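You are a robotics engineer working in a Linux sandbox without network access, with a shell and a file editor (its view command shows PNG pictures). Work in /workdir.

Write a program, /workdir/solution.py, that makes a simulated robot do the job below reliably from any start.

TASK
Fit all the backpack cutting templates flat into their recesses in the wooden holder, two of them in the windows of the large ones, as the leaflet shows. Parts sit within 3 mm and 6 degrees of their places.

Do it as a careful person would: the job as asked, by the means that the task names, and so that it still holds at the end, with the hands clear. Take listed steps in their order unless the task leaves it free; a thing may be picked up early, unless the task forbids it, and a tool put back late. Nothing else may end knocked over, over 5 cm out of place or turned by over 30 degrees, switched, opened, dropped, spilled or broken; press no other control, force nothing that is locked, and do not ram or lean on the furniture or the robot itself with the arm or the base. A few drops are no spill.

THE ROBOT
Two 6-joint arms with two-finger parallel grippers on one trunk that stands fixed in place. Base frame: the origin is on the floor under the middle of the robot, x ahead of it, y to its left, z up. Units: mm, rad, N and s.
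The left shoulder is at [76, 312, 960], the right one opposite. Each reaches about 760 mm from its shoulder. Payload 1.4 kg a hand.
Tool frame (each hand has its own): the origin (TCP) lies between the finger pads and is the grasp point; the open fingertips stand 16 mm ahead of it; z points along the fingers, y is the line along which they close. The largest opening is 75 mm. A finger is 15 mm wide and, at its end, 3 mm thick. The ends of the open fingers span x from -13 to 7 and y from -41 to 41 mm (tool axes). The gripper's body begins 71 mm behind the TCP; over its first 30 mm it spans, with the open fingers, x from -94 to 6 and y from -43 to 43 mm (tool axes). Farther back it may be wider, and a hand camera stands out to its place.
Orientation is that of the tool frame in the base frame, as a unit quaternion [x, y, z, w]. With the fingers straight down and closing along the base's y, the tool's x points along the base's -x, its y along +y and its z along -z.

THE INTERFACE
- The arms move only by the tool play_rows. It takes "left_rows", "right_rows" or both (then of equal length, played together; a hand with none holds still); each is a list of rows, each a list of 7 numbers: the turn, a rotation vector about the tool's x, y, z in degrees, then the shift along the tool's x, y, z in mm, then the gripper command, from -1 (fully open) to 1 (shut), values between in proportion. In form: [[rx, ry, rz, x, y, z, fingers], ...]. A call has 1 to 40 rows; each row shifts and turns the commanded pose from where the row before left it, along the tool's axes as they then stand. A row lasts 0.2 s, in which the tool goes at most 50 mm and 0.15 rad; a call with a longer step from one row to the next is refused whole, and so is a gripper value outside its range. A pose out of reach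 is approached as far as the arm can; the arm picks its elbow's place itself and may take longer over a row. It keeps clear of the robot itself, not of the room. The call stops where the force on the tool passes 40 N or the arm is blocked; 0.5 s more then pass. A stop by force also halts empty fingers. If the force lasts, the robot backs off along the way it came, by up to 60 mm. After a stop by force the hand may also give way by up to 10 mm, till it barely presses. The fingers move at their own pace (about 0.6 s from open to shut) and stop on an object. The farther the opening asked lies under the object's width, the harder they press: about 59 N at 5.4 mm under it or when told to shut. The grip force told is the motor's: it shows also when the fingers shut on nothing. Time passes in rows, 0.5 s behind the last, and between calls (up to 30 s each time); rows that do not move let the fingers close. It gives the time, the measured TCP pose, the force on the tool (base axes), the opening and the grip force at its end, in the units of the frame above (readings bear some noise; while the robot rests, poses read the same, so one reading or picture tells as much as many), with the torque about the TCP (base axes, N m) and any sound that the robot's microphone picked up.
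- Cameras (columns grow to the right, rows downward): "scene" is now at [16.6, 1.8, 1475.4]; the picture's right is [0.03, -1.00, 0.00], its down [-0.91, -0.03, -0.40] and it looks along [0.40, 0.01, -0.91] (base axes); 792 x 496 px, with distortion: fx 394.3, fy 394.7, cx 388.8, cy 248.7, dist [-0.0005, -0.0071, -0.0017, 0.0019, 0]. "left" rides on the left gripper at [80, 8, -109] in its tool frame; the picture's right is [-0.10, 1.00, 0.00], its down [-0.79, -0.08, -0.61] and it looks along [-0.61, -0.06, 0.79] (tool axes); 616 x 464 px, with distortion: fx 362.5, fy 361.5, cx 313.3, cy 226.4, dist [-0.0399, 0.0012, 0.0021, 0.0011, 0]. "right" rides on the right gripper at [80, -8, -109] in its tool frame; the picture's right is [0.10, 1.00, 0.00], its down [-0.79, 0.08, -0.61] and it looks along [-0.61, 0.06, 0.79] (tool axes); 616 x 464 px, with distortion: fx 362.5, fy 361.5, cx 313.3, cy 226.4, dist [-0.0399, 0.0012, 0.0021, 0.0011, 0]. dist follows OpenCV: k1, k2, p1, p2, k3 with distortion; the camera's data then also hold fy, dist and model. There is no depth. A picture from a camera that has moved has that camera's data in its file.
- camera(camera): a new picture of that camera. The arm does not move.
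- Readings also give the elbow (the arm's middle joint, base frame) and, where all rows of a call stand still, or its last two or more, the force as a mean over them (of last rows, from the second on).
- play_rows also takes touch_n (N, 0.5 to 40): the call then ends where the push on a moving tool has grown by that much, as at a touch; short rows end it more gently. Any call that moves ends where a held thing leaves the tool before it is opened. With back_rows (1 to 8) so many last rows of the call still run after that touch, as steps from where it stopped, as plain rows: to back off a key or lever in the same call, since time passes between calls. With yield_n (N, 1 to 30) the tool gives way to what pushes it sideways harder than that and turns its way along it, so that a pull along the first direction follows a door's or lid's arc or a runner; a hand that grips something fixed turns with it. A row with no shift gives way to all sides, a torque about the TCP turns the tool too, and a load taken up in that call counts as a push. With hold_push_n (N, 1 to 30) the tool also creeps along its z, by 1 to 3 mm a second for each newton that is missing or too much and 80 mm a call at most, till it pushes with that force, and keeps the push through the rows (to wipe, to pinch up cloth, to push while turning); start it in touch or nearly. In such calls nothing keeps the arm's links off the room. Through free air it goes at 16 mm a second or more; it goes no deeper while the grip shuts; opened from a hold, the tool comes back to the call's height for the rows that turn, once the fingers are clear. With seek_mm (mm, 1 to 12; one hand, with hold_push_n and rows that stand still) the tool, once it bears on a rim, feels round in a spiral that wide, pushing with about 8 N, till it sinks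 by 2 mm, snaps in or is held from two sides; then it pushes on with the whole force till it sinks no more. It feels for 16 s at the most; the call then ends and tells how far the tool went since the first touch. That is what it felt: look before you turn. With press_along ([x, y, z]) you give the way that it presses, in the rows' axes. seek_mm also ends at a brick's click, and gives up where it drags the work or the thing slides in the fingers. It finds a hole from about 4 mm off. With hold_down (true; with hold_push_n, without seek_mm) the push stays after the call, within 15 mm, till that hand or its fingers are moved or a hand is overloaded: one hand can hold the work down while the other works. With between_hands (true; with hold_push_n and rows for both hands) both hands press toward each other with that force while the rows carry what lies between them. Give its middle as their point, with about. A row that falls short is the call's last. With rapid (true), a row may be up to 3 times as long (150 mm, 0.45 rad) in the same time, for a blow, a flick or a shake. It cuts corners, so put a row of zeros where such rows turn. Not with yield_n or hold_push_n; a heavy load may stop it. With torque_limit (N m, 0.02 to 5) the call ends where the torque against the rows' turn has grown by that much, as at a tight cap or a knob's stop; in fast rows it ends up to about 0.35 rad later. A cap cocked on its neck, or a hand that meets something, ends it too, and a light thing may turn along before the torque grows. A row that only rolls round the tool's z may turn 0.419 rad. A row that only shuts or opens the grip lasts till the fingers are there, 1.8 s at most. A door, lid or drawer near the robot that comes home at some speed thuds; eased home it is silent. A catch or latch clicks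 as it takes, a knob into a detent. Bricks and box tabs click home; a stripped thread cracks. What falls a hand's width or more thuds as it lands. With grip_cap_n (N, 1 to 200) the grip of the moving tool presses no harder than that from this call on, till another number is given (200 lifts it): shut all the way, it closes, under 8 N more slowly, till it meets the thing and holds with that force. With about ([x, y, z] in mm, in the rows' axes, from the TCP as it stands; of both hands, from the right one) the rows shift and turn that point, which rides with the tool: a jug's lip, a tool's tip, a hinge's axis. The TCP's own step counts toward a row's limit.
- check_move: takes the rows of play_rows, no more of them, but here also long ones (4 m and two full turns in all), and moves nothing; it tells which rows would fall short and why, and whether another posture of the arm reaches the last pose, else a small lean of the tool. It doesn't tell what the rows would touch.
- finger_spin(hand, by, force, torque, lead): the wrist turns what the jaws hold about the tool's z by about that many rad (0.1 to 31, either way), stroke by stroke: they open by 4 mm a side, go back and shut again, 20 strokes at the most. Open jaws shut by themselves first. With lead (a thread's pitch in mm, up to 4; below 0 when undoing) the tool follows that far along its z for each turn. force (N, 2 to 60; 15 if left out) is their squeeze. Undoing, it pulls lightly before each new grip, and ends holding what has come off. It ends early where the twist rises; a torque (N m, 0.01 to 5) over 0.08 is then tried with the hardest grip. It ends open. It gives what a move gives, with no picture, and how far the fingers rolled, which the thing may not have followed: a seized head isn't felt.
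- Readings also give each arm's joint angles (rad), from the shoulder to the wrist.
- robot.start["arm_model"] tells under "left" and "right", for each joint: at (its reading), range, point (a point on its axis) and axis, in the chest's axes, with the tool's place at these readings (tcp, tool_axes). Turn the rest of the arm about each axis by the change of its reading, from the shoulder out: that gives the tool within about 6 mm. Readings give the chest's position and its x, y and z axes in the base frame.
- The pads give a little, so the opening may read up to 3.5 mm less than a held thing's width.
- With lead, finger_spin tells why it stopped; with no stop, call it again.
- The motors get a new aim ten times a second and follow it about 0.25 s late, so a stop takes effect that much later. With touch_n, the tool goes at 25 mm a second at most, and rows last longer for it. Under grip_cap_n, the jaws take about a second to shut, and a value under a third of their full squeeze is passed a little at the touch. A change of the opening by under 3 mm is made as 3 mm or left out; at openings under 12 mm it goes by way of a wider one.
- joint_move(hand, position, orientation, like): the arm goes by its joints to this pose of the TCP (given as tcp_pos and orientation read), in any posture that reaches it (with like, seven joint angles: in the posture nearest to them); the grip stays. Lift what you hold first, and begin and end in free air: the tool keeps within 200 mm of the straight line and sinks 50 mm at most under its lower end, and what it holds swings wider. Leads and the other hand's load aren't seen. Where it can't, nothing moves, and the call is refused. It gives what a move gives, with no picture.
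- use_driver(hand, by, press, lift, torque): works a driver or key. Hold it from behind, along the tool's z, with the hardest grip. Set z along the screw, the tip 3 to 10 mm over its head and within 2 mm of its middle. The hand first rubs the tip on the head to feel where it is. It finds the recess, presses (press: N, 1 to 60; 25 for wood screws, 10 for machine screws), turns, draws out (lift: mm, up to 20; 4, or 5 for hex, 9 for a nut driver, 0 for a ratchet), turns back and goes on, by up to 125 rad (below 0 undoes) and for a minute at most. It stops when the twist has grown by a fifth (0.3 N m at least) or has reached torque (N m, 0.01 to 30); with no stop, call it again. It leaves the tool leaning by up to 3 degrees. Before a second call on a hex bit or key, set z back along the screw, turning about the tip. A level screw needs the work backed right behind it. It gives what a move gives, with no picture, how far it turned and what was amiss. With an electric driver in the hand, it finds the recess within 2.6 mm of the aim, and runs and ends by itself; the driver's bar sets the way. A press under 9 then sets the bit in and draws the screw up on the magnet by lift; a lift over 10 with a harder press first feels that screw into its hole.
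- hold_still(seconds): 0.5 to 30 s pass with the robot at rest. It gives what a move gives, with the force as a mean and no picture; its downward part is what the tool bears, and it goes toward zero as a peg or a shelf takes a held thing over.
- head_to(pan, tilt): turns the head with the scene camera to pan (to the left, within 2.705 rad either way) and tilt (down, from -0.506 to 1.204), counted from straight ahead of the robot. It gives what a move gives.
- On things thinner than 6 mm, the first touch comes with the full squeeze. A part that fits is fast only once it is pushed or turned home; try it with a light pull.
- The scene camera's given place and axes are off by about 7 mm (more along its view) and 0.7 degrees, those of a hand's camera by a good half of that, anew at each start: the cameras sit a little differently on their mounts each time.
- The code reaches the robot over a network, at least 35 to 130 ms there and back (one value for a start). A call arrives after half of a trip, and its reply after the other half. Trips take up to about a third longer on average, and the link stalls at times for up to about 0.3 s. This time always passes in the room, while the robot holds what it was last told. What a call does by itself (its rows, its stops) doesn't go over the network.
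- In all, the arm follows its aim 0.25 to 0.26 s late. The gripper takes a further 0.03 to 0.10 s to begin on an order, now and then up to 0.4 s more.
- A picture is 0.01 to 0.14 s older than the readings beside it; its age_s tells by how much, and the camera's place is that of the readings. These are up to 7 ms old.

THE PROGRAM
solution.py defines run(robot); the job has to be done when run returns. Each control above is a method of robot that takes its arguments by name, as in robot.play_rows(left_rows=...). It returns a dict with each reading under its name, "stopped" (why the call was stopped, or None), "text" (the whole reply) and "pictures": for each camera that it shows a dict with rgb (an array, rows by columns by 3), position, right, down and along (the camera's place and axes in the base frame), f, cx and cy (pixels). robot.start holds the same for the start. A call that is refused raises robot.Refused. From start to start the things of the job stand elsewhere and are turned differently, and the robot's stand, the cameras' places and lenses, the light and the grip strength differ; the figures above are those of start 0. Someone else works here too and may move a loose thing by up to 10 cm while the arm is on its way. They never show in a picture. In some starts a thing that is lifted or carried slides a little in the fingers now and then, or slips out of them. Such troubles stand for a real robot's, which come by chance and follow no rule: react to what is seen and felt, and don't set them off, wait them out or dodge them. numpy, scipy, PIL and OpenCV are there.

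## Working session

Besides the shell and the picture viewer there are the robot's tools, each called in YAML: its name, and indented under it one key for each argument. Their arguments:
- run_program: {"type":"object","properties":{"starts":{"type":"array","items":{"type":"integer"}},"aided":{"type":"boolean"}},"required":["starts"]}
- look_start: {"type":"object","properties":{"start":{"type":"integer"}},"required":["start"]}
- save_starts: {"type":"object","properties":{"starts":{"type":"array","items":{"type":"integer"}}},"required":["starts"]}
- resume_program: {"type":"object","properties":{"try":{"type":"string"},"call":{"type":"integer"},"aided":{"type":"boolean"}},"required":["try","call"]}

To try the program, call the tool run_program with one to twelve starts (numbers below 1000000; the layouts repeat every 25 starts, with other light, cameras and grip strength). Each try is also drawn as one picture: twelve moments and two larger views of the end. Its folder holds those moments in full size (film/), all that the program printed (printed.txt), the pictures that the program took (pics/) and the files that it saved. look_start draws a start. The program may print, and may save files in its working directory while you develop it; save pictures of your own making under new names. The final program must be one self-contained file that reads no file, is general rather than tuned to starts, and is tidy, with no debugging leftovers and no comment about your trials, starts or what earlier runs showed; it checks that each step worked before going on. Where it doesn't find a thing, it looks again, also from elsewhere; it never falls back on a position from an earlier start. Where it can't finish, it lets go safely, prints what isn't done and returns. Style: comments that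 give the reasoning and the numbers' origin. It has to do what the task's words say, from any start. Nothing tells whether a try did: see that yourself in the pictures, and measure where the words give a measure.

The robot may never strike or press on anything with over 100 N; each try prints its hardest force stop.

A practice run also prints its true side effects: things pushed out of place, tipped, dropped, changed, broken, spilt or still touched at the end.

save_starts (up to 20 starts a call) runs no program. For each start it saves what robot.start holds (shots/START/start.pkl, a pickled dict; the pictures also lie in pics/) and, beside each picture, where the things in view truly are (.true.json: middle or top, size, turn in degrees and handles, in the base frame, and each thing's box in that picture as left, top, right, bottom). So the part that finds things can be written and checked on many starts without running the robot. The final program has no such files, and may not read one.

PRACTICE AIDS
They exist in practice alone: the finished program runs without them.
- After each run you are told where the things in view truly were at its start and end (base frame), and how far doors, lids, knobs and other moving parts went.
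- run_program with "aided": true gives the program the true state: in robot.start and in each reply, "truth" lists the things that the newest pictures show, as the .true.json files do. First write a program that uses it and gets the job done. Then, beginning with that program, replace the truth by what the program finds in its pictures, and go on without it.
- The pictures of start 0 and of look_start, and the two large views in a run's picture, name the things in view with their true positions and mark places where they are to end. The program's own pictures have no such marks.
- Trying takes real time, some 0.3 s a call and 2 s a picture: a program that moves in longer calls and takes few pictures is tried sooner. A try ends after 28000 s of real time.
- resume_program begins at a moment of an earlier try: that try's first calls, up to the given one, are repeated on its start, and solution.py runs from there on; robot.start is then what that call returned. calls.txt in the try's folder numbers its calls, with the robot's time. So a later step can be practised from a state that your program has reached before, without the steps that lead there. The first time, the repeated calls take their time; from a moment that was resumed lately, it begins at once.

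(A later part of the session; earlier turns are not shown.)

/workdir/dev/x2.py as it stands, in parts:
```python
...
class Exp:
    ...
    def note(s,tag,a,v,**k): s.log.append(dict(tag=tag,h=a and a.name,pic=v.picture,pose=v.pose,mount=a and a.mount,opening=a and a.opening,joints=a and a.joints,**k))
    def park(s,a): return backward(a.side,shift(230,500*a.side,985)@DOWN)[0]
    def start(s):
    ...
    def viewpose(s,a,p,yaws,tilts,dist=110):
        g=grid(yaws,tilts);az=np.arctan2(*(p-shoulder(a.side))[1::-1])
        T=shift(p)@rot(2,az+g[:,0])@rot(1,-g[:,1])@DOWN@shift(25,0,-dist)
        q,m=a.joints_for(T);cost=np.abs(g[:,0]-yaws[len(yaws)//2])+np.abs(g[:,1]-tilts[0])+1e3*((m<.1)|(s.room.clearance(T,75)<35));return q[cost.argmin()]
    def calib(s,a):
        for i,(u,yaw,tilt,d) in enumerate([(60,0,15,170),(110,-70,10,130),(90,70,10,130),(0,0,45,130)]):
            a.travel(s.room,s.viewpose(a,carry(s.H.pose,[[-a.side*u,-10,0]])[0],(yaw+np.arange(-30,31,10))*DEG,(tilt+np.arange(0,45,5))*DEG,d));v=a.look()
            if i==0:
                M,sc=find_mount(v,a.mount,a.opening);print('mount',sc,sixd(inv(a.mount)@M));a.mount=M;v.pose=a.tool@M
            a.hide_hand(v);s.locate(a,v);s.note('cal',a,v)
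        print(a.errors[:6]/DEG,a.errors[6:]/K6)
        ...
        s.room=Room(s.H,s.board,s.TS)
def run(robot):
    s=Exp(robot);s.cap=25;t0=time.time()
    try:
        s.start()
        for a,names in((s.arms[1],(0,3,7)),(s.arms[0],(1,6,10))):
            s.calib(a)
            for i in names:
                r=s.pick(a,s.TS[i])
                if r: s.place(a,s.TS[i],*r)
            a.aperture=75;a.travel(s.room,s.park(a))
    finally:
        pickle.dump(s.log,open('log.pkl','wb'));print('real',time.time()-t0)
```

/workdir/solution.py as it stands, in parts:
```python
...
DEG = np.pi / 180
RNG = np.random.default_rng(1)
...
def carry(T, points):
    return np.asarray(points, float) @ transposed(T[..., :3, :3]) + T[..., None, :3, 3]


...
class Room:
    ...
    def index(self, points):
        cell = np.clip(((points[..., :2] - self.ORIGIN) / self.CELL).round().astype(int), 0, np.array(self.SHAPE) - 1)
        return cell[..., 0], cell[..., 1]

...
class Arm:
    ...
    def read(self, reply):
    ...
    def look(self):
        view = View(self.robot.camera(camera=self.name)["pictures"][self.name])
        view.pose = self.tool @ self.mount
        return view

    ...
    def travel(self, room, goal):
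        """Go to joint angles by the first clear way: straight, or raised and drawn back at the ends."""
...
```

View /workdir/runs/011_start15/film.png

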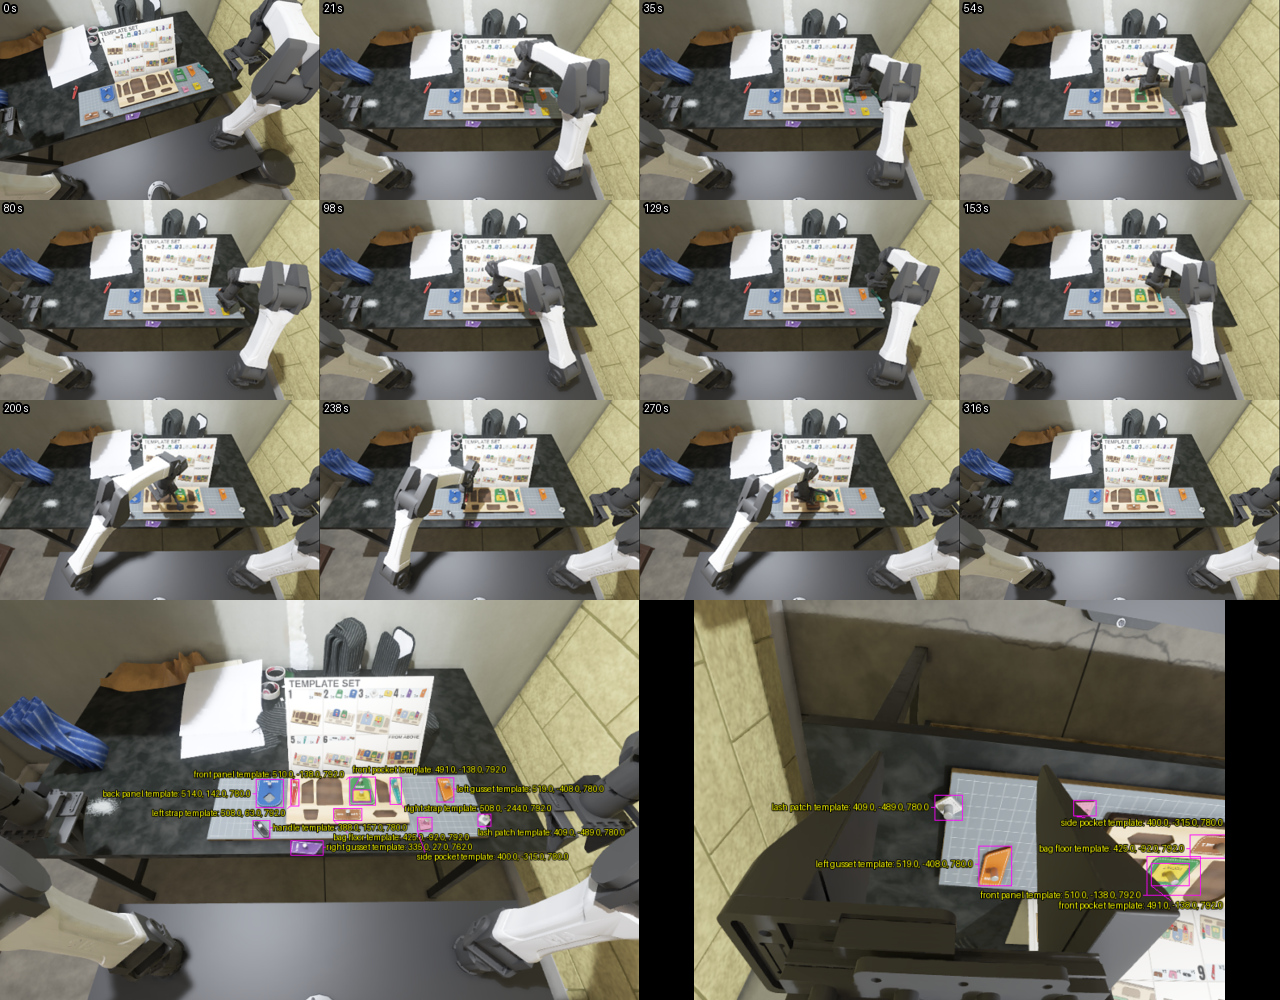

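```bash
cd /workdir; cat runs/011_start15/printed.txt | cut -c1-220; cat runs/011_start15/calls.txt | head -50; sed -n 60,400p all_truth.txt | grep -v "template hol\|grey proj\|leaflet" | cut -c1-150
```

```text
mount 0.9122144983170534 [ 1.   -0.28 -0.3   0.21  0.13  0.11]
  wide 0.3296561287512863 0.7947495415175722
  holder 0.79 [ -4.04 -10.54  -0.6    1.41   1.38  -1.88]
  holder 0.76 [ 0.67  0.93 -0.98 -0.1  -0.14 -0.19]
  holder 0.8 [-2.19  0.34 -0.6  -0.09  0.25 -0.02]
  holder 0.7 [ 1.31 -1.97 -2.74  0.19  0.24 -0.17]
[ 0.35 -0.11  1.19  0.83  1.67 -1.28] [14.79 -3.93  3.91  0.15 -0.43  0.35]
plan front panel 0.4214619164658364 [5. 0.]
  see front panel 0.68 [ 0.39 -0.97  0.67  0.01 -0.55 -0.02]
  glide [ 1.28 -0.3   0.78  0.35  0.04 -0.07]
  glide [-0.25 -0.8  -1.52 -0.08 -0.13 -0.  ]
  settled [-0.22 -0.07 -0.82 -0.1  -0.02 -0.  ]
  see front panel 0.59 [ 0.13  0.23 -0.49 -0.11  0.05  0.01]
  seen [-0.04 -0.34 -1.31 -0.2  -0.08  0.  ]
  grip 11.3 21.7 36.4
  see front panel 0.65 [-0.38 -0.33  0.37  0.63 -0.29  0.49]
  in hand [-0.19 -0.06 -0.94  0.43 -0.23  0.43] 11.3
  held 0.63 [-0.13  0.22  0.19 -0.11  0.19 -0.1 ]
  holder 0.73 [-3.14  0.86  1.44  0.17  0.03  0.2 ]
   over off [ 5.89 -1.66 26.63 -0.62 -0.23 -0.28] [-2.1 -0.2 -0.4]
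  glide [-1.65 -0.46  2.99  0.3  -0.13  0.22]
  settled [-0.93 -0.47  0.81  0.19 -0.12  0.16]
  held 0.63 [-0.07  0.03  0.05 -0.05  0.16 -0.03]
  holder 0.63 [-0.71 -0.33  1.7   0.35 -0.17 -0.16]
   low off [ 0.27 -1.78  7.25 -0.4  -0.17  0.04] [ 0.1 -0.1 -0.7]
  glide [-0.73  0.76  0.94 -0.    0.16  0.02]
  settled [-0.98  0.03  0.61  0.02 -0.07  0.07]
  held 0.63 [ 0.   -0.1   0.01  0.19 -0.14  0.06]
  holder 0.62 [ 0.46 -0.37  1.35  0.3  -0.24 -0.22]
   low off [ 0.13 -0.39  8.15  0.18 -0.32  0.07] [ 1.3  0.2 -0.1]
  held 0.54 [-0.03  0.06  0.11 -0.01  0.11 -0.12]
  holder 0.63 [ 0.74  0.02  0.57  0.13 -0.1  -0.12]
   touch off [-0.42  0.1   5.9   0.14 -0.02  0.07] [-2.4 -0.8 -0.8]
  seek stopped in row 2 (right hand): it sank and bears again, or is held from two sides; the commanded pose is now the measured one time_s: 64.6
 , tilt: [-0.002, 1.0]
stopped in row 2 (right hand): it sank and bears again, or is held from two sides; the commanded pose is now the measured one
  held 0.53 [ 0.29  0.05  2.67  0.41 -0.42  0.06]
  holder 0.64 [-1.36  0.47  0.21 -0.15 -0.19 -0.03]
   sought off [-0.41 -0.44 -0.02 -0.48 -0.01  0.22] [ 0.4 -0.2 -0.1]
  holder 0.79 [-0.4   0.58 -0.33 -0.03  0.08 -0.03]
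  END front panel 0.6 [-0.    0.72 -0.22 -0.12 -0.42  0.4 ] 67.8
plan front pocket 0.2378363005236092 [210.   0.]
  see front pocket 0.65 [ 2.83  4.63  0.66  0.01  0.49 -0.39]
  glide [-0.92  0.18 -0.71 -0.32  0.25 -0.23]
  glide [ 0.26 -0.24  0.19 -0.13  0.03  0.22]
  settled [ 0.26 -0.24  0.19 -0.13  0.03  0.22]
  see front pocket 0.59 [-0.12 -0.75 -0.27  1.25 -0.33 -0.26]
  seen [ 1.14 -1.23 -0.05 -1.04 -0.88 -0.04]
  grip 11.6 23.4 79.6
  see front pocket 0.55 [-0.42  1.11  0.48  0.35  1.1   0.13]
  in hand [-0.79 -0.05  0.42  1.69  0.85  0.11] 11.4
  held 0.57 [ 0.79  0.26  0.32  0.46 -1.96 -0.28]
  holder 0.77 [-0.48  0.04 -0.62  0.16  0.1   0.29]
   over off [ 1.85 -1.45 30.43  0.08 -1.84 -0.91] [-0.5  0.  -1. ]
  glide [-1.    1.61  0.35 -0.3   0.14  0.11]
  settled [-0.41  0.38 -0.25  0.01 -0.06 -0.01]
  held 0.57 [0.48 0.51 1.53 0.94 0.37 0.5 ]
  holder 0.78 [-1.85 -0.26 -0.43 -0.01  0.07  0.05]
   low off [-1.   -0.63 10.78  0.78  0.36  0.73] [ 0.7  0.1 -0.8]
  glide [-0.7  -1.85 -2.97  0.37  0.06 -0.11]
  settled [ 0.04  0.64  1.65 -0.13 -0.11  0.14]
  held 0.58 [ 0.09  0.01  0.08 -0.03 -0.34  0.04]
  holder 0.77 [-2.13 -0.86 -0.83  0.05  0.2  -0.1 ]
   low off [-0.32 -0.24  7.92 -0.07 -0.38  0.05] [-1.9  0.2 -0.2]
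  held 0.55 [ 0.81  0.67  0.97 -1.74 -0.58  0.88]
  holder 0.77 [-1.48 -0.74 -0.38  0.14  0.06  0.06]
   touch off [ 0.98  2.51  6.13 -1.48 -0.48  0.95] [-0.8 -0.7 -0.1]
  seek None time_s: 120.1
 , tilt: [-0.002, 1.0]
  held 0.41 [-1.07 -0.65 -0.16  1.33  0.85 -0.75]
  holder 0.76 [-1.31  0.59 -2.23  0.17  0.56 -0.08]
   sought off [-0.38  3.    1.54  2.52 -0.91 -0.36] [ 1.1 -1.   7.9]
  holder 0.76 [-2.63  0.2   0.95 -0.02 -0.1  -0.19]
  END front pocket 0.5 [-1.63  1.07 -1.58 -1.42  0.42 -0.28] 123.4
plan right strap 0.4391416045418835 [155.   0.]
  see right strap 0.7 [ 4.19 -4.31  1.44  0.32  0.13 -0.17]
  glide [-0.16 -0.47 -2.1   0.32  0.02 -0.29]
  glide [-0.82 -0.46 -1.06  0.03  0.   -0.11]
  settled [-0.82 -0.46 -1.06  0.03  0.   -0.11]
  see right strap 0.61 [-2.09  1.09 -0.1  -0.17 -0.75  0.25]
  seen [ 1.88 -0.42 -1.14 -0.13 -0.75  0.13]
  grip 11.6 22.9 134.8
  see right strap 0.65 [-3.29  2.4  -5.92  0.92  0.7  -0.69]
  in hand [-5.09  2.42 -7.03  0.63  0.04 -0.44] 11.6
  held 0.58 [ 0.99 -0.72  1.96 -0.78  0.61  0.47]
  holder 0.76 [-2.08  0.34 -0.79  0.09 -0.37  0.12]
   over off [-1.67 -1.22 33.66 -0.73  1.13  0.62] [-1.3 -0.6 -0.4]
  glide [ 1.64 -0.22  1.5  -0.22 -0.1   0.23]
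  settled [ 0.08 -0.31  1.05  0.11  0.16  0.  ]
  held 0.73 [ 1.75 -0.83  2.56 -1.02 -2.32  0.64]
  holder 0.78 [-1.84  0.43 -0.88  0.06 -0.24 -0.01]
   low off [ 2.14 -0.77 10.62 -1.04 -2.59  0.77] [-0.9 -0.1 -0.1]
  glide [-0.15  0.04  1.68  0.19  0.16 -0.22]
  settled [ 0.07 -0.31 -0.11  0.01  0.   -0.05]
  held 0.71 [ 1.37 -0.49  1.72 -0.78 -1.54  0.39]
  holder 0.78 [-1.96  0.85 -0.44  0.06 -0.14 -0.  ]
   low off [ 1.15 -0.49 10.55 -0.81 -1.61  0.43] [ 1.1  0.  -0.2]
  held 0.61 [ 1.77  0.2   1.96 -2.78 -1.55  1.33]
  holder 0.76 [-2.1   0.89 -0.59 -0.15  0.01 -0.2 ]
   touch off [ 1.5   0.43  7.2  -2.93 -1.65  1.61] [1.1 0.  0. ]
  seek None time_s: 174.1
 , tilt: [-0.002, 1.0]
  held 0.6 [-1.85 -0.58  0.15 -1.01  1.89  0.11]
  holder 0.76 [ 0.16  0.41 -2.36  0.18  0.05  0.23]
   sought off [-0.36  0.84  0.63 -2.02 -0.18  1.07] [1.9 0.8 6.9]
  holder 0.81 [-1.38  1.47  0.85 -0.22 -0.04  0.06]
  END right strap 0.56 [-0.87  0.54  0.17 -0.48  1.26 -0.1 ] 177.4
mount 0.905239479811834 [ 6.11  3.58  7.93 -0.4  -0.2  -0.46]
  wide 0.22997196356262495 0.9152209582316767
  holder 0.92 [-5.77 -3.53  0.02 -0.24 -1.14 -2.18]
  holder 0.9 [-2.33 -0.66 -0.37 -0.05 -0.76 -0.03]
  holder 0.85 [-0.33  1.94  1.8  -0.42  0.04  0.09]
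  holder 0.85 [ 1.29 -1.76 -5.6   0.46 -0.04  0.22]
[-0.57  0.52  0.96 -1.64 -1.04  1.14] [-4.76 -9.11  2.89  0.14 -1.12  0.57]
plan back panel 1000000000.0 [  0. -20.]
plan left strap 0.8383933251568745 [90. 30.]
  see left strap 0.81 [-1.82 -3.95  1.17  0.11 -0.15  0.33]
  glide [ 1.04  3.23  1.58 -0.31  0.24 -0.03]
  glide [ 2.32  2.42  0.42 -0.16  0.35 -0.16]
  settled [ 1.65  2.34  1.12 -0.12  0.05 -0.12]
  see left strap 0.84 [ 0.52  1.26 -0.99 -0.16 -0.73 -0.01]
  seen [ 2.29  2.56 -0.42 -0.77 -0.11  0.24]
  grip 18.1 20.7 219.6
  see left strap 0.82 [-2.78 -0.59  0.26 -0.74  1.54  1.58]
  in hand [ 0.26  1.36  0.82 -0.92  0.74  1.4 ] 18.0
  held 0.67 [ 0.82  1.23 -0.26  1.01 -5.57 -0.04]
  holder 0.66 [-0.57 -0.11 -0.01 -0.23 -0.1  -0.02]
   over off [-3.65  3.35 26.94  0.76 -5.43 -0.09] [-0.8  0.8 -0.1]
  glide [-1.45  4.    1.3   0.01 -0.04 -0.49]
  settled [-2.02  4.28  2.9  -0.21 -0.23 -0.34]
  held 0.73 [-0.05 -0.35  0.02 -0.32  0.79 -0.07]
  holder 0.7 [-0.05 -1.04  0.14  0.02 -0.11  0.09]
   low off [-3.45  2.83  7.53 -0.03  0.69  0.1 ] [ 1.3 -0.6  0.6]
  glide [ 3.45  3.86  2.56 -0.2   0.32 -0.12]
  settled [-0.79  2.44  0.95 -0.21  0.07 -0.19]
  held 0.78 [-0.71 -1.05  0.47 -0.72  4.58  0.14]
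  holder 0.69 [ 0.06 -0.65 -0.06  0.08 -0.29  0.01]
   low off [-3.24  0.13  9.37 -0.57  4.56  0.44] [-1.2  0.6  0.5]
  held 0.66 [ 0.26  0.62 -0.37 -2.66 -1.34 -0.42]
  holder 0.67 [ 0.49 -1.37 -0.43 -0.08 -0.1   0.07]
   touch off [ 0.28  0.03  1.91 -2.96 -1.05 -0.26] [0.5 0.3 0.3]
  held 0.67 [-0.14 -0.28  0.08  1.54  0.94  0.36]
  holder 0.67 [ 0.14 -0.64 -0.19 -0.01  0.03  0.05]
   in off [-0.25  0.65  2.06  1.35  0.1   0.2 ] [-1.2 -0.7  2.9]
  holder 0.7 [-0.1  -0.52  0.64  0.06  0.06  0.14]
  END left strap 0.78 [-0.59  0.32  0.88 -0.52  4.58  0.09] 248.1
plan bag floor 0.7122407067459906 [160. -10.]
  see bag floor 0.69 [ 2.5   2.82 -2.09  1.47 -0.72  0.08]
  glide [-1.09 -0.51 -0.93 -0.15 -0.15  0.16]
  glide [ 0.42 -1.   -1.01 -0.07 -0.15 -0.17]
  settled [ 0.42 -1.   -1.01 -0.07 -0.15 -0.17]
  see bag floor 0.69 [ 0.05 -0.33  1.32 -2.36 -0.14  0.04]
  seen [ 0.44 -0.36  0.29  2.06 -1.09  0.25]
  grip 11.3 24.5 260.4
  see bag floor 0.72 [ 0.68 -0.19  0.75  0.31 -0.25  0.55]
  in hand [ 0.42 -0.37  0.78 -1.85 -0.56  0.56] 11.3
  held 0.69 [ 0.12  0.    0.58  0.62 -0.83 -0.26]
  wide 0.4063153828638954 0.7440903595063059
  holder 0.74 [-3.48  0.48  0.42 -0.31 -0.51 -0.2 ]
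   over off [-5.93  2.24 31.74  0.78  0.09 -0.16] [-3.8  2.6 -0.5]
  glide [-1.12  0.42  0.32 -0.28 -0.06 -0.14]
  settled [ 1.35 -0.98 -3.12  0.06  0.07  0.09]
  held 0.71 [-0.22  0.   -0.82 -0.74  0.97  0.18]
  holder 0.7 [-3.55 -0.08  0.43 -0.26 -0.29 -0.22]
   low off [ 0.6   0.96 10.97 -0.75  0.83  0.17] [-0.9 -0.2 -0.6]
  glide [-1.08  0.93  4.57 -0.41 -0.33 -0.1 ]
  settled [-0.27  0.86  1.35 -0.04 -0.06 -0.03]
  held 0.69 [-0.04  0.37 -0.69  1.62 -0.11 -0.13]
  holder 0.67 [-2.23 -0.1  -0.25 -0.37 -0.22 -0.08]
   low off [ 0.13 -0.81  7.36  1.48  0.04 -0.2 ] [-1.1  1.1  0.4]
  held 0.63 [-0.32  0.09  0.04  0.77  1.47  0.24]
  holder 0.66 [-1.33  0.5   0.43 -0.24 -0.16  0.03]
   touch off [ 1.42 -1.08  6.    1.02  1.31  0.11] [ 1.8 -1.1  0.2]
  seek None time_s: 305.3
 , tilt: [-0.002, 1.0]
  held 0.62 [ 0.26 -0.2   0.73 -0.99 -1.15  0.35]
  holder 0.67 [-1.   -0.17 -1.86 -0.07  0.23  0.07]
   sought off [ 2.84  0.8   2.59  0.33 -3.27  0.07] [-3.2  3.9  6.3]
  holder 0.76 [-1.61  0.81  1.17 -0.22 -0.11  0.28]
  END bag floor 0.7 [ 0.78 -0.58  2.03 -2.38 -2.11  0.33] 308.6
real 464.9865458011627
1 1.0 s joint_move
2 1.8 s joint_move
3 3.1 s head_to
4 3.1 s camera
5 10.2 s play_rows
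6 10.3 s camera
7 15.1 s play_rows
8 15.2 s camera
9 20.7 s play_rows
10 20.7 s camera
11 24.2 s play_rows
12 24.3 s camera
13 29.5 s play_rows
14 29.5 s camera
15 31.4 s play_rows
16 33.2 s play_rows
17 34.5 s play_rows
18 34.6 s camera
19 36.4 s play_rows
20 38.6 s play_rows
21 38.6 s camera
22 42.1 s play_rows
23 42.1 s camera
24 44.0 s play_rows
25 45.4 s play_rows
26 46.7 s play_rows
27 48.1 s play_rows
28 49.4 s play_rows
29 49.5 s camera
30 51.1 s play_rows
31 52.6 s play_rows
32 53.9 s play_rows
33 55.3 s play_rows
34 56.7 s play_rows
35 56.7 s camera
36 58.4 s play_rows
37 58.5 s camera
38 64.6 s play_rows
39 64.7 s camera
40 65.6 s play_rows
41 67.8 s play_rows
42 68.5 s joint_move
43 68.6 s camera
44 74.2 s play_rows
45 74.3 s camera
46 76.2 s play_rows
47 78.0 s play_rows
48 78.0 s camera
49 79.6 s play_rows
50 81.8 s play_rows
   right gusset 637 243 777 | 49 23  
   left strap t 549 371 762 | 44 0  
   right strap  557 -502 776 | 29 22  
   bag floor te 455 228 780 | -115 0  
   side pocket  390 -198 769 | -90 39  
   handle templ 456 155 780 | -10 0  
   front pocket 433 -310 780 | -64 0  
   lash patch t 432 -519 760 | -159 113  
== 5 [255.6, 475.7, 1028.8] [272.0, -449.8, 1013.0] [-0.028, 0.948]
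   back panel t 514 192 780 | 90 0  
   front panel  514 -272 780 | -96 0  
   left gusset  519 -358 780 | 90 0  
   right gusset 517 278 780 | -85 0  
   left strap t 618 327 762 | 33 0  
   right strap  551 -470 756 | -58 101  
   bag floor te 400 295 780 | 90 0  
   side pocket  367 -264 780 | 170 0  
   handle templ 411 180 780 | -146 0  
   front pocket 361 -342 780 | -15 0  
   lash patch t 402 -412 780 | -60 0  
== 6 [283.5, 428.7, 1006.7] [232.6, -489.7, 1032.8] [-0.089, 1.126]
   back panel t 514 92 780 | 90 0  
   front panel  514 -372 780 | -96 0  
   left gusset  519 -458 780 | 90 0  
   right gusset 517 178 780 | -85 0  
   left strap t 570 240 780 | -107 0  
   right strap  537 -549 777 | 165 22  
   bag floor te 365 199 780 | -147 0  
   side pocket  377 -367 780 | 145 0  
   handle templ 406 105 780 | -10 0  
   front pocket 400 -440 780 | 180 0  
   lash patch t 426 -576 760 | 175 113  
== 7 [265.5, 457.0, 1015.8] [260.0, -467.3, 985.5] [-0.133, 1.201]
   back panel t 464 142 780 | 90 0  
   front panel  464 -322 780 | -96 0  
   left gusset  469 -408 780 | 90 0  
   right gusset 467 228 780 | -85 0  
   left strap t 441 383 762 | -159 0  
   right strap  478 -501 777 | -147 21  
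   bag floor te 350 245 780 | 90 0  
   side pocket  318 -309 780 | -45 0  
   handle templ 356 155 780 | -10 0  
   front pocket 363 -393 780 | -46 0  
   lash patch t 345 -482 780 | 157 0  
== 8 [269.8, 456.3, 984.8] [254.7, -469.4, 985.8] [-0.202, 1.0]
   back panel t 514 142 780 | 90 0  
   front panel  514 -322 780 | -96 0  
   left gusset  519 -408 780 | 90 0  
   right gusset 517 228 780 | -85 0  
   left strap t 546 370 762 | -136 0  
   right strap  515 -468 780 | 90 0  
   bag floor te 400 245 780 | 90 0  
   side pocket  400 -315 780 | 0 0  
   handle templ 339 92 759 | -91 106  
   front pocket 400 -390 780 | 180 0  
   lash patch t 359 -480 780 | -13 0  
== 9 [267.3, 454.5, 1010.6] [257.3, -467.3, 1026.2] [0.03, 0.944]
   back panel t 614 142 780 | 90 0  
   front panel  614 -322 780 | -96 0  
   left gusset  460 -407 780 | -3 0  
   right gusset 617 228 780 | -85 0  
   left strap t 487 349 771 | 161 13  
   right strap  630 -481 780 | 24 0  
   bag floor te 500 245 780 | 90 0  
   side pocket  446 -199 773 | -61 45  
   handle templ 435 149 765 | 109 56  
   front pocket 524 -360 780 | -85 0  
   lash patch t 442 -478 767 | -57 51  
== 10 [268.6, 452.7, 986.2] [256.8, -470.6, 985.5] [-0.093, 1.189]
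   back panel t 464 142 780 | 90 0  
   front panel  464 -322 780 | -96 0  
   left gusset  469 -408 780 | 90 0  
   right gusset 482 229 780 | -104 0  
   left strap t 400 348 762 | 49 0  
   right strap  465 -468 780 | 90 0  
   bag floor te 350 245 780 | 90 0  
   side pocket  342 -325 780 | 54 0  
   handle templ 356 136 780 | 134 0  
   front pocket 350 -390 780 | 180 0  
   lash patch t 324 -526 760 | 19 113  
== 11 [267.5, 453.6, 986.3] [258.1, -470.9, 986.7] [-0.278, 0.951]
   back panel t 514 142 780 | 90 0  
   front panel  514 -322 780 | -96 0  
   left gusset  519 -408 780 | 90 0  
   right gusset 517 228 780 | -85 0  
   left strap t 485 359 762 | 167 0  
   right strap  543 -453 780 | 94 0  
   bag floor te 362 238 780 | -38 0  
   side pocket  421 -333 780 | -166 0  
   handle templ 393 143 780 | -109 0  
   front pocket 400 -390 780 | 180 0  
   lash patch t 363 -527 760 | -112 113  
== 12 [265.7, 456.7, 985.3] [259.8, -465.1, 986.4] [-0.075, 1.004]
   back panel t 564 142 780 | 90 0  
   front panel  564 -322 780 | -96 0  
   left gusset  569 -408 780 | 90 0  
   right gusset 567 228 780 | -85 0  
   left strap t 586 384 762 | 166 0  
   right strap  565 -468 780 | 90 0  
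   bag floor te 450 245 780 | 90 0  
   side pocket  399 -263 776 | 137 45  
   handle templ 667 165 762 | -10 0  
   front pocket 450 -390 780 | 180 0  
   lash patch t 480 -507 760 | 155 113  
== 13 [254.1, 476.6, 1012.8] [271.4, -448.4, 985.8] [-0.169, 1.033]
   back panel t 564 192 780 | 90 0  
   front panel  564 -272 780 | -96 0  
   left gusset  569 -358 780 | 90 0  
   right gusset 567 278 780 | -85 0  
   left strap t 587 409 762 | 138 0  
   right strap  518 -450 777 | -153 21  
   bag floor te 457 304 780 | 163 0  
   side pocket  384 -276 769 | -171 28  
   handle templ 455 168 780 | -179 0  
   front pocket 450 -340 780 | 180 0  
   lash patch t 411 -472 760 | -175 113  
== 14 [248.6, 474.4, 1016.2] [274.7, -447.6, 1028.2] [0.101, 0.834]
   back panel t 564 192 780 | 90 0  
   front panel  564 -272 780 | -96 0  
   left gusset  569 -358 780 | 90 0  
   right gusset 619 278 780 | 88 0  
   left strap t 488 368 777 | 154 23  
   right strap  565 -418 780 | 90 0  
   bag floor te 408 311 780 | -70 0  
   side pocket  450 -265 780 | 0 0  
   handle templ 672 221 762 | -161 0  
   front pocket 474 -351 780 | 6 0  
   lash patch t 452 -412 780 | -60 0  
== 15 [269.6, 458.0, 984.7] [256.7, -467.7, 1022.7] [-0.302, 1.075]
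   back panel t 514 142 780 | 90 0  
   front panel  514 -322 780 | -96 0  
   left gusset  519 -408 780 | 90 0  
   right gusset 335 27 762 | 174 0  
   left strap t 599 332 762 | -103 0  
   right strap  513 -485 780 | -69 0  
   bag floor te 400 245 780 | 90 0  
   side pocket  400 -315 780 | 0 0  
   handle templ 388 157 780 | -140 0  
   front pocket 400 -390 780 | 180 0  
   lash patch t 409 -489 780 | 177 0  
== 16 [319.5, 232.4, 986.9] [284.1, -425.7, 984.7] [0.03, 1.04]
   back panel t 514 242 780 | 90 0  
   front panel  514 -222 780 | -96 0  
   left gusset  519 -308 780 | 90 0  
   right gusset 517 328 780 | -85 0  
   left strap t 550 422 776 | 167 19  
   right strap  515 -368 780 | 90 0  
   bag floor te 400 345 780 | 90 0  
   side pocket  400 -215 780 | 0 0  
   handle templ 374 253 780 | 117 0  
   front pocket 364 -281 780 | -104 0  
   lash patch t 361 -372 780 | -13 0  
== 17 [249.6, 479.1, 984.8] [315.9, -109.5, 987.1] [-0.147, 0.874]
   back panel t 564 192 780 | 90 0  
   front panel  564 -272 780 | -96 0  
   left gusset  547 -356 780 | -78 0  
   right gusset 567 278 780 | -85 0  
   left strap t 645 378 762 | 24 0  
   right strap  542 -467 762 | 91 0  
   bag floor te 463 305 780 | -13 0  
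   side pocket  450 -265 780 | 0 0  
   handle templ 444 226 780 | 54 0  
   front pocket 450 -340 780 | 180 0  
   lash patch t 415 -412 780 | 18 0  
== 18 [232.4, 494.8, 1024.4] [287.8, -424.6, 985.9] [0.194, 1.018]
   back panel t 564 242 780 | 90 0  
   front panel  564 -222 780 | -96 0  
   left gusset  569 -308 780 | 90 0  
   right gusset 567 328 780 | -85 0  
   left strap t 524 465 762 | 70 0  
   right strap  573 -380 780 | -98 0  
   bag floor te 450 345 780 | 90 0  
   side pocket  450 -215 780 | 0 0  
   handle templ 431 218 780 | -171 0  
   front pocket 418 -286 780 | -14 0  
   lash patch t 382 -341 760 | -73 113  
== 19 [326.4, 224.1, 986.9] [300.5, -399.3, 983.9] [0.14, 1.018]
   back panel t 514 292 780 | 90 0  
   front panel  514 -172 780 | -96 0  
   left gusset  519 -258 780 | 90 0  
   right gusset 517 378 780 | -85 0  
   left strap t 409 496 762 | -126 117  
   right strap  515 -318 780 | 90 0  
   bag floor te 395 380 780 | 141 0  
   side pocket  400 -165 780 | 0 0  
   handle templ 406 305 780 | -10 0  
   front pocket 414 -226 780 | 170 0  
   lash patch t 416 -366 760 | -168 113  
== 20 [336.6, 210.1, 987.3] [288.0, -423.4, 984.2] [-0.058, 0.974]
   back panel t 514 242 780 | 90 0  
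   front panel  514 -222 780 | -96 0  
   left gusset  519 -308 780 | 90 0  
   right gusset 517 328 780 | -85 0  
   left strap t 527 442 762 | -58 0  
   right strap  519 -388 780 | 13 0  
   bag floor te 400 345 780 | 90 0  
   side pocket  347 -186 773 | -50 49  
   handle templ 330 234 759 | -95 106  
   front pocket 364 -268 780 | -49 0  
   lash patch t 365 -388 780 | 82 0  
== 21 [335.3, 266.4, 986.6] [300.0, -396.5, 985.1] [0.365, 0.953]
   back panel t 514 292 780 | 90 0  
   front panel  514 -172 780 | -96 0  
   left gusset  519 -258 780 | 90 0  
   right gusset 505 380 780 | 100 0  
   left strap t 491 492 773 | -170 13  
   right strap  489 -312 780 | 96 0  
   bag floor te 400 395 780 | 90 0  
   side pocket  396 -174 780 | 126 0  
   handle templ 335 314 762 | 87 0  
   front pocket 400 -240 780 | 180 0  
   lash patch t 402 -312 780 | -60 0  
== 22 [261.2, 79.4, 1027.5] [285.5, -172.0, 1015.0] [-0.241, 1.098]
   back panel t 464 92 780 | 90 0  
   front panel  464 -372 780 | -96 0  
   left gusset  469 -458 780 | 90 0  
   right gusset 513 210 780 | -62 0  
   left strap t 332 313 756 | -82 101  
   right strap  465 -518 780 | 90 0  
   bag floor te 350 195 780 | 90 0  
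   side pocket  350 -365 780 | 0 0  
   handle templ 356 105 780 | -10 0  
   front pocket 350 -440 780 | 180 0  
   lash patch t 372 -553 770 | 179 53  
== 23 [315.2, 283.3, 1016.9] [300.0, -399.8, 984.7] [0.058, 1.056]
   back panel t 514 292 780 | 90 0  
   front panel  514 -172 780 | -96 0  
   left gusset  519 -258 780 | 90 0  
   right gusset 517 378 780 | -85 0  
   left strap t 537 508 762 | 131 0  
   right strap  515 -318 780 | 90 0  
   bag floor te 369 402 780 | 122 0  
   side pocket  400 -165 780 | 0 0  
   handle templ 360 267 780 | -72 0  
   front pocket 400 -240 780 | 180 0  
   lash patch t 340 -343 767 | -26 45  
== 24 [326.5, 223.6, 986.6] [290.4, -423.6, 1006.0] [0.047, 1.028]
   back panel t 514 242 780 | 90 0  
   front panel  514 -222 780 | -96 0  
   left gusset  519 -308 780 | 90 0  
   right gusset 517 328 780 | -85 0  
   left strap t 525 471 762 | 145 0  
   right strap  515 -368 780 | 90 0  
   bag floor te 400 345 780 | 90 0  
   side pocket  384 -213 780 | -7 0  
   handle templ 367 244 780 | 139 0  
   front pocket 333 -279 762 | -89 0  
   lash patch t 394 -425 760 | 173 113  
```

```bash
cd /workdir; python - <<'E'
s=open('dev/x2.py').read()
s=s[:s.index('def run(robot):')]+'''
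def run(robot):
    s=Exp(robot);t0=time.time()
    try:
        s.start()
        for a,names in((s.arms[1],(0,3,2,7,4,9)),(s.arms[0],(1,5,6,10,8))):
            s.calib(a)
            for i in names:
                t=s.TS[i];p=carry(t.pose,t.middle[None])[0]+np.r_[RNG.normal(size=2)*5,0]
                a.travel(s.room,s.viewpose(a,p,np.arange(-30,31,10)*DEG,np.arange(-10,50,5)*DEG,110));v=a.look();s.note('part',a,v,name=t.name,errors=a.errors)
            a.travel(s.room,s.park(a))
    finally:
        s.log[0]['W2T']=s.W2T
        pickle.dump(s.log,open('log.pkl','wb'));print('real',time.time()-t0)
'''
open('dev/x3.py','w').write(s)
E
cat src/p[1-5]*.py dev/x3.py > solution.py
```

```text
(no output)
```

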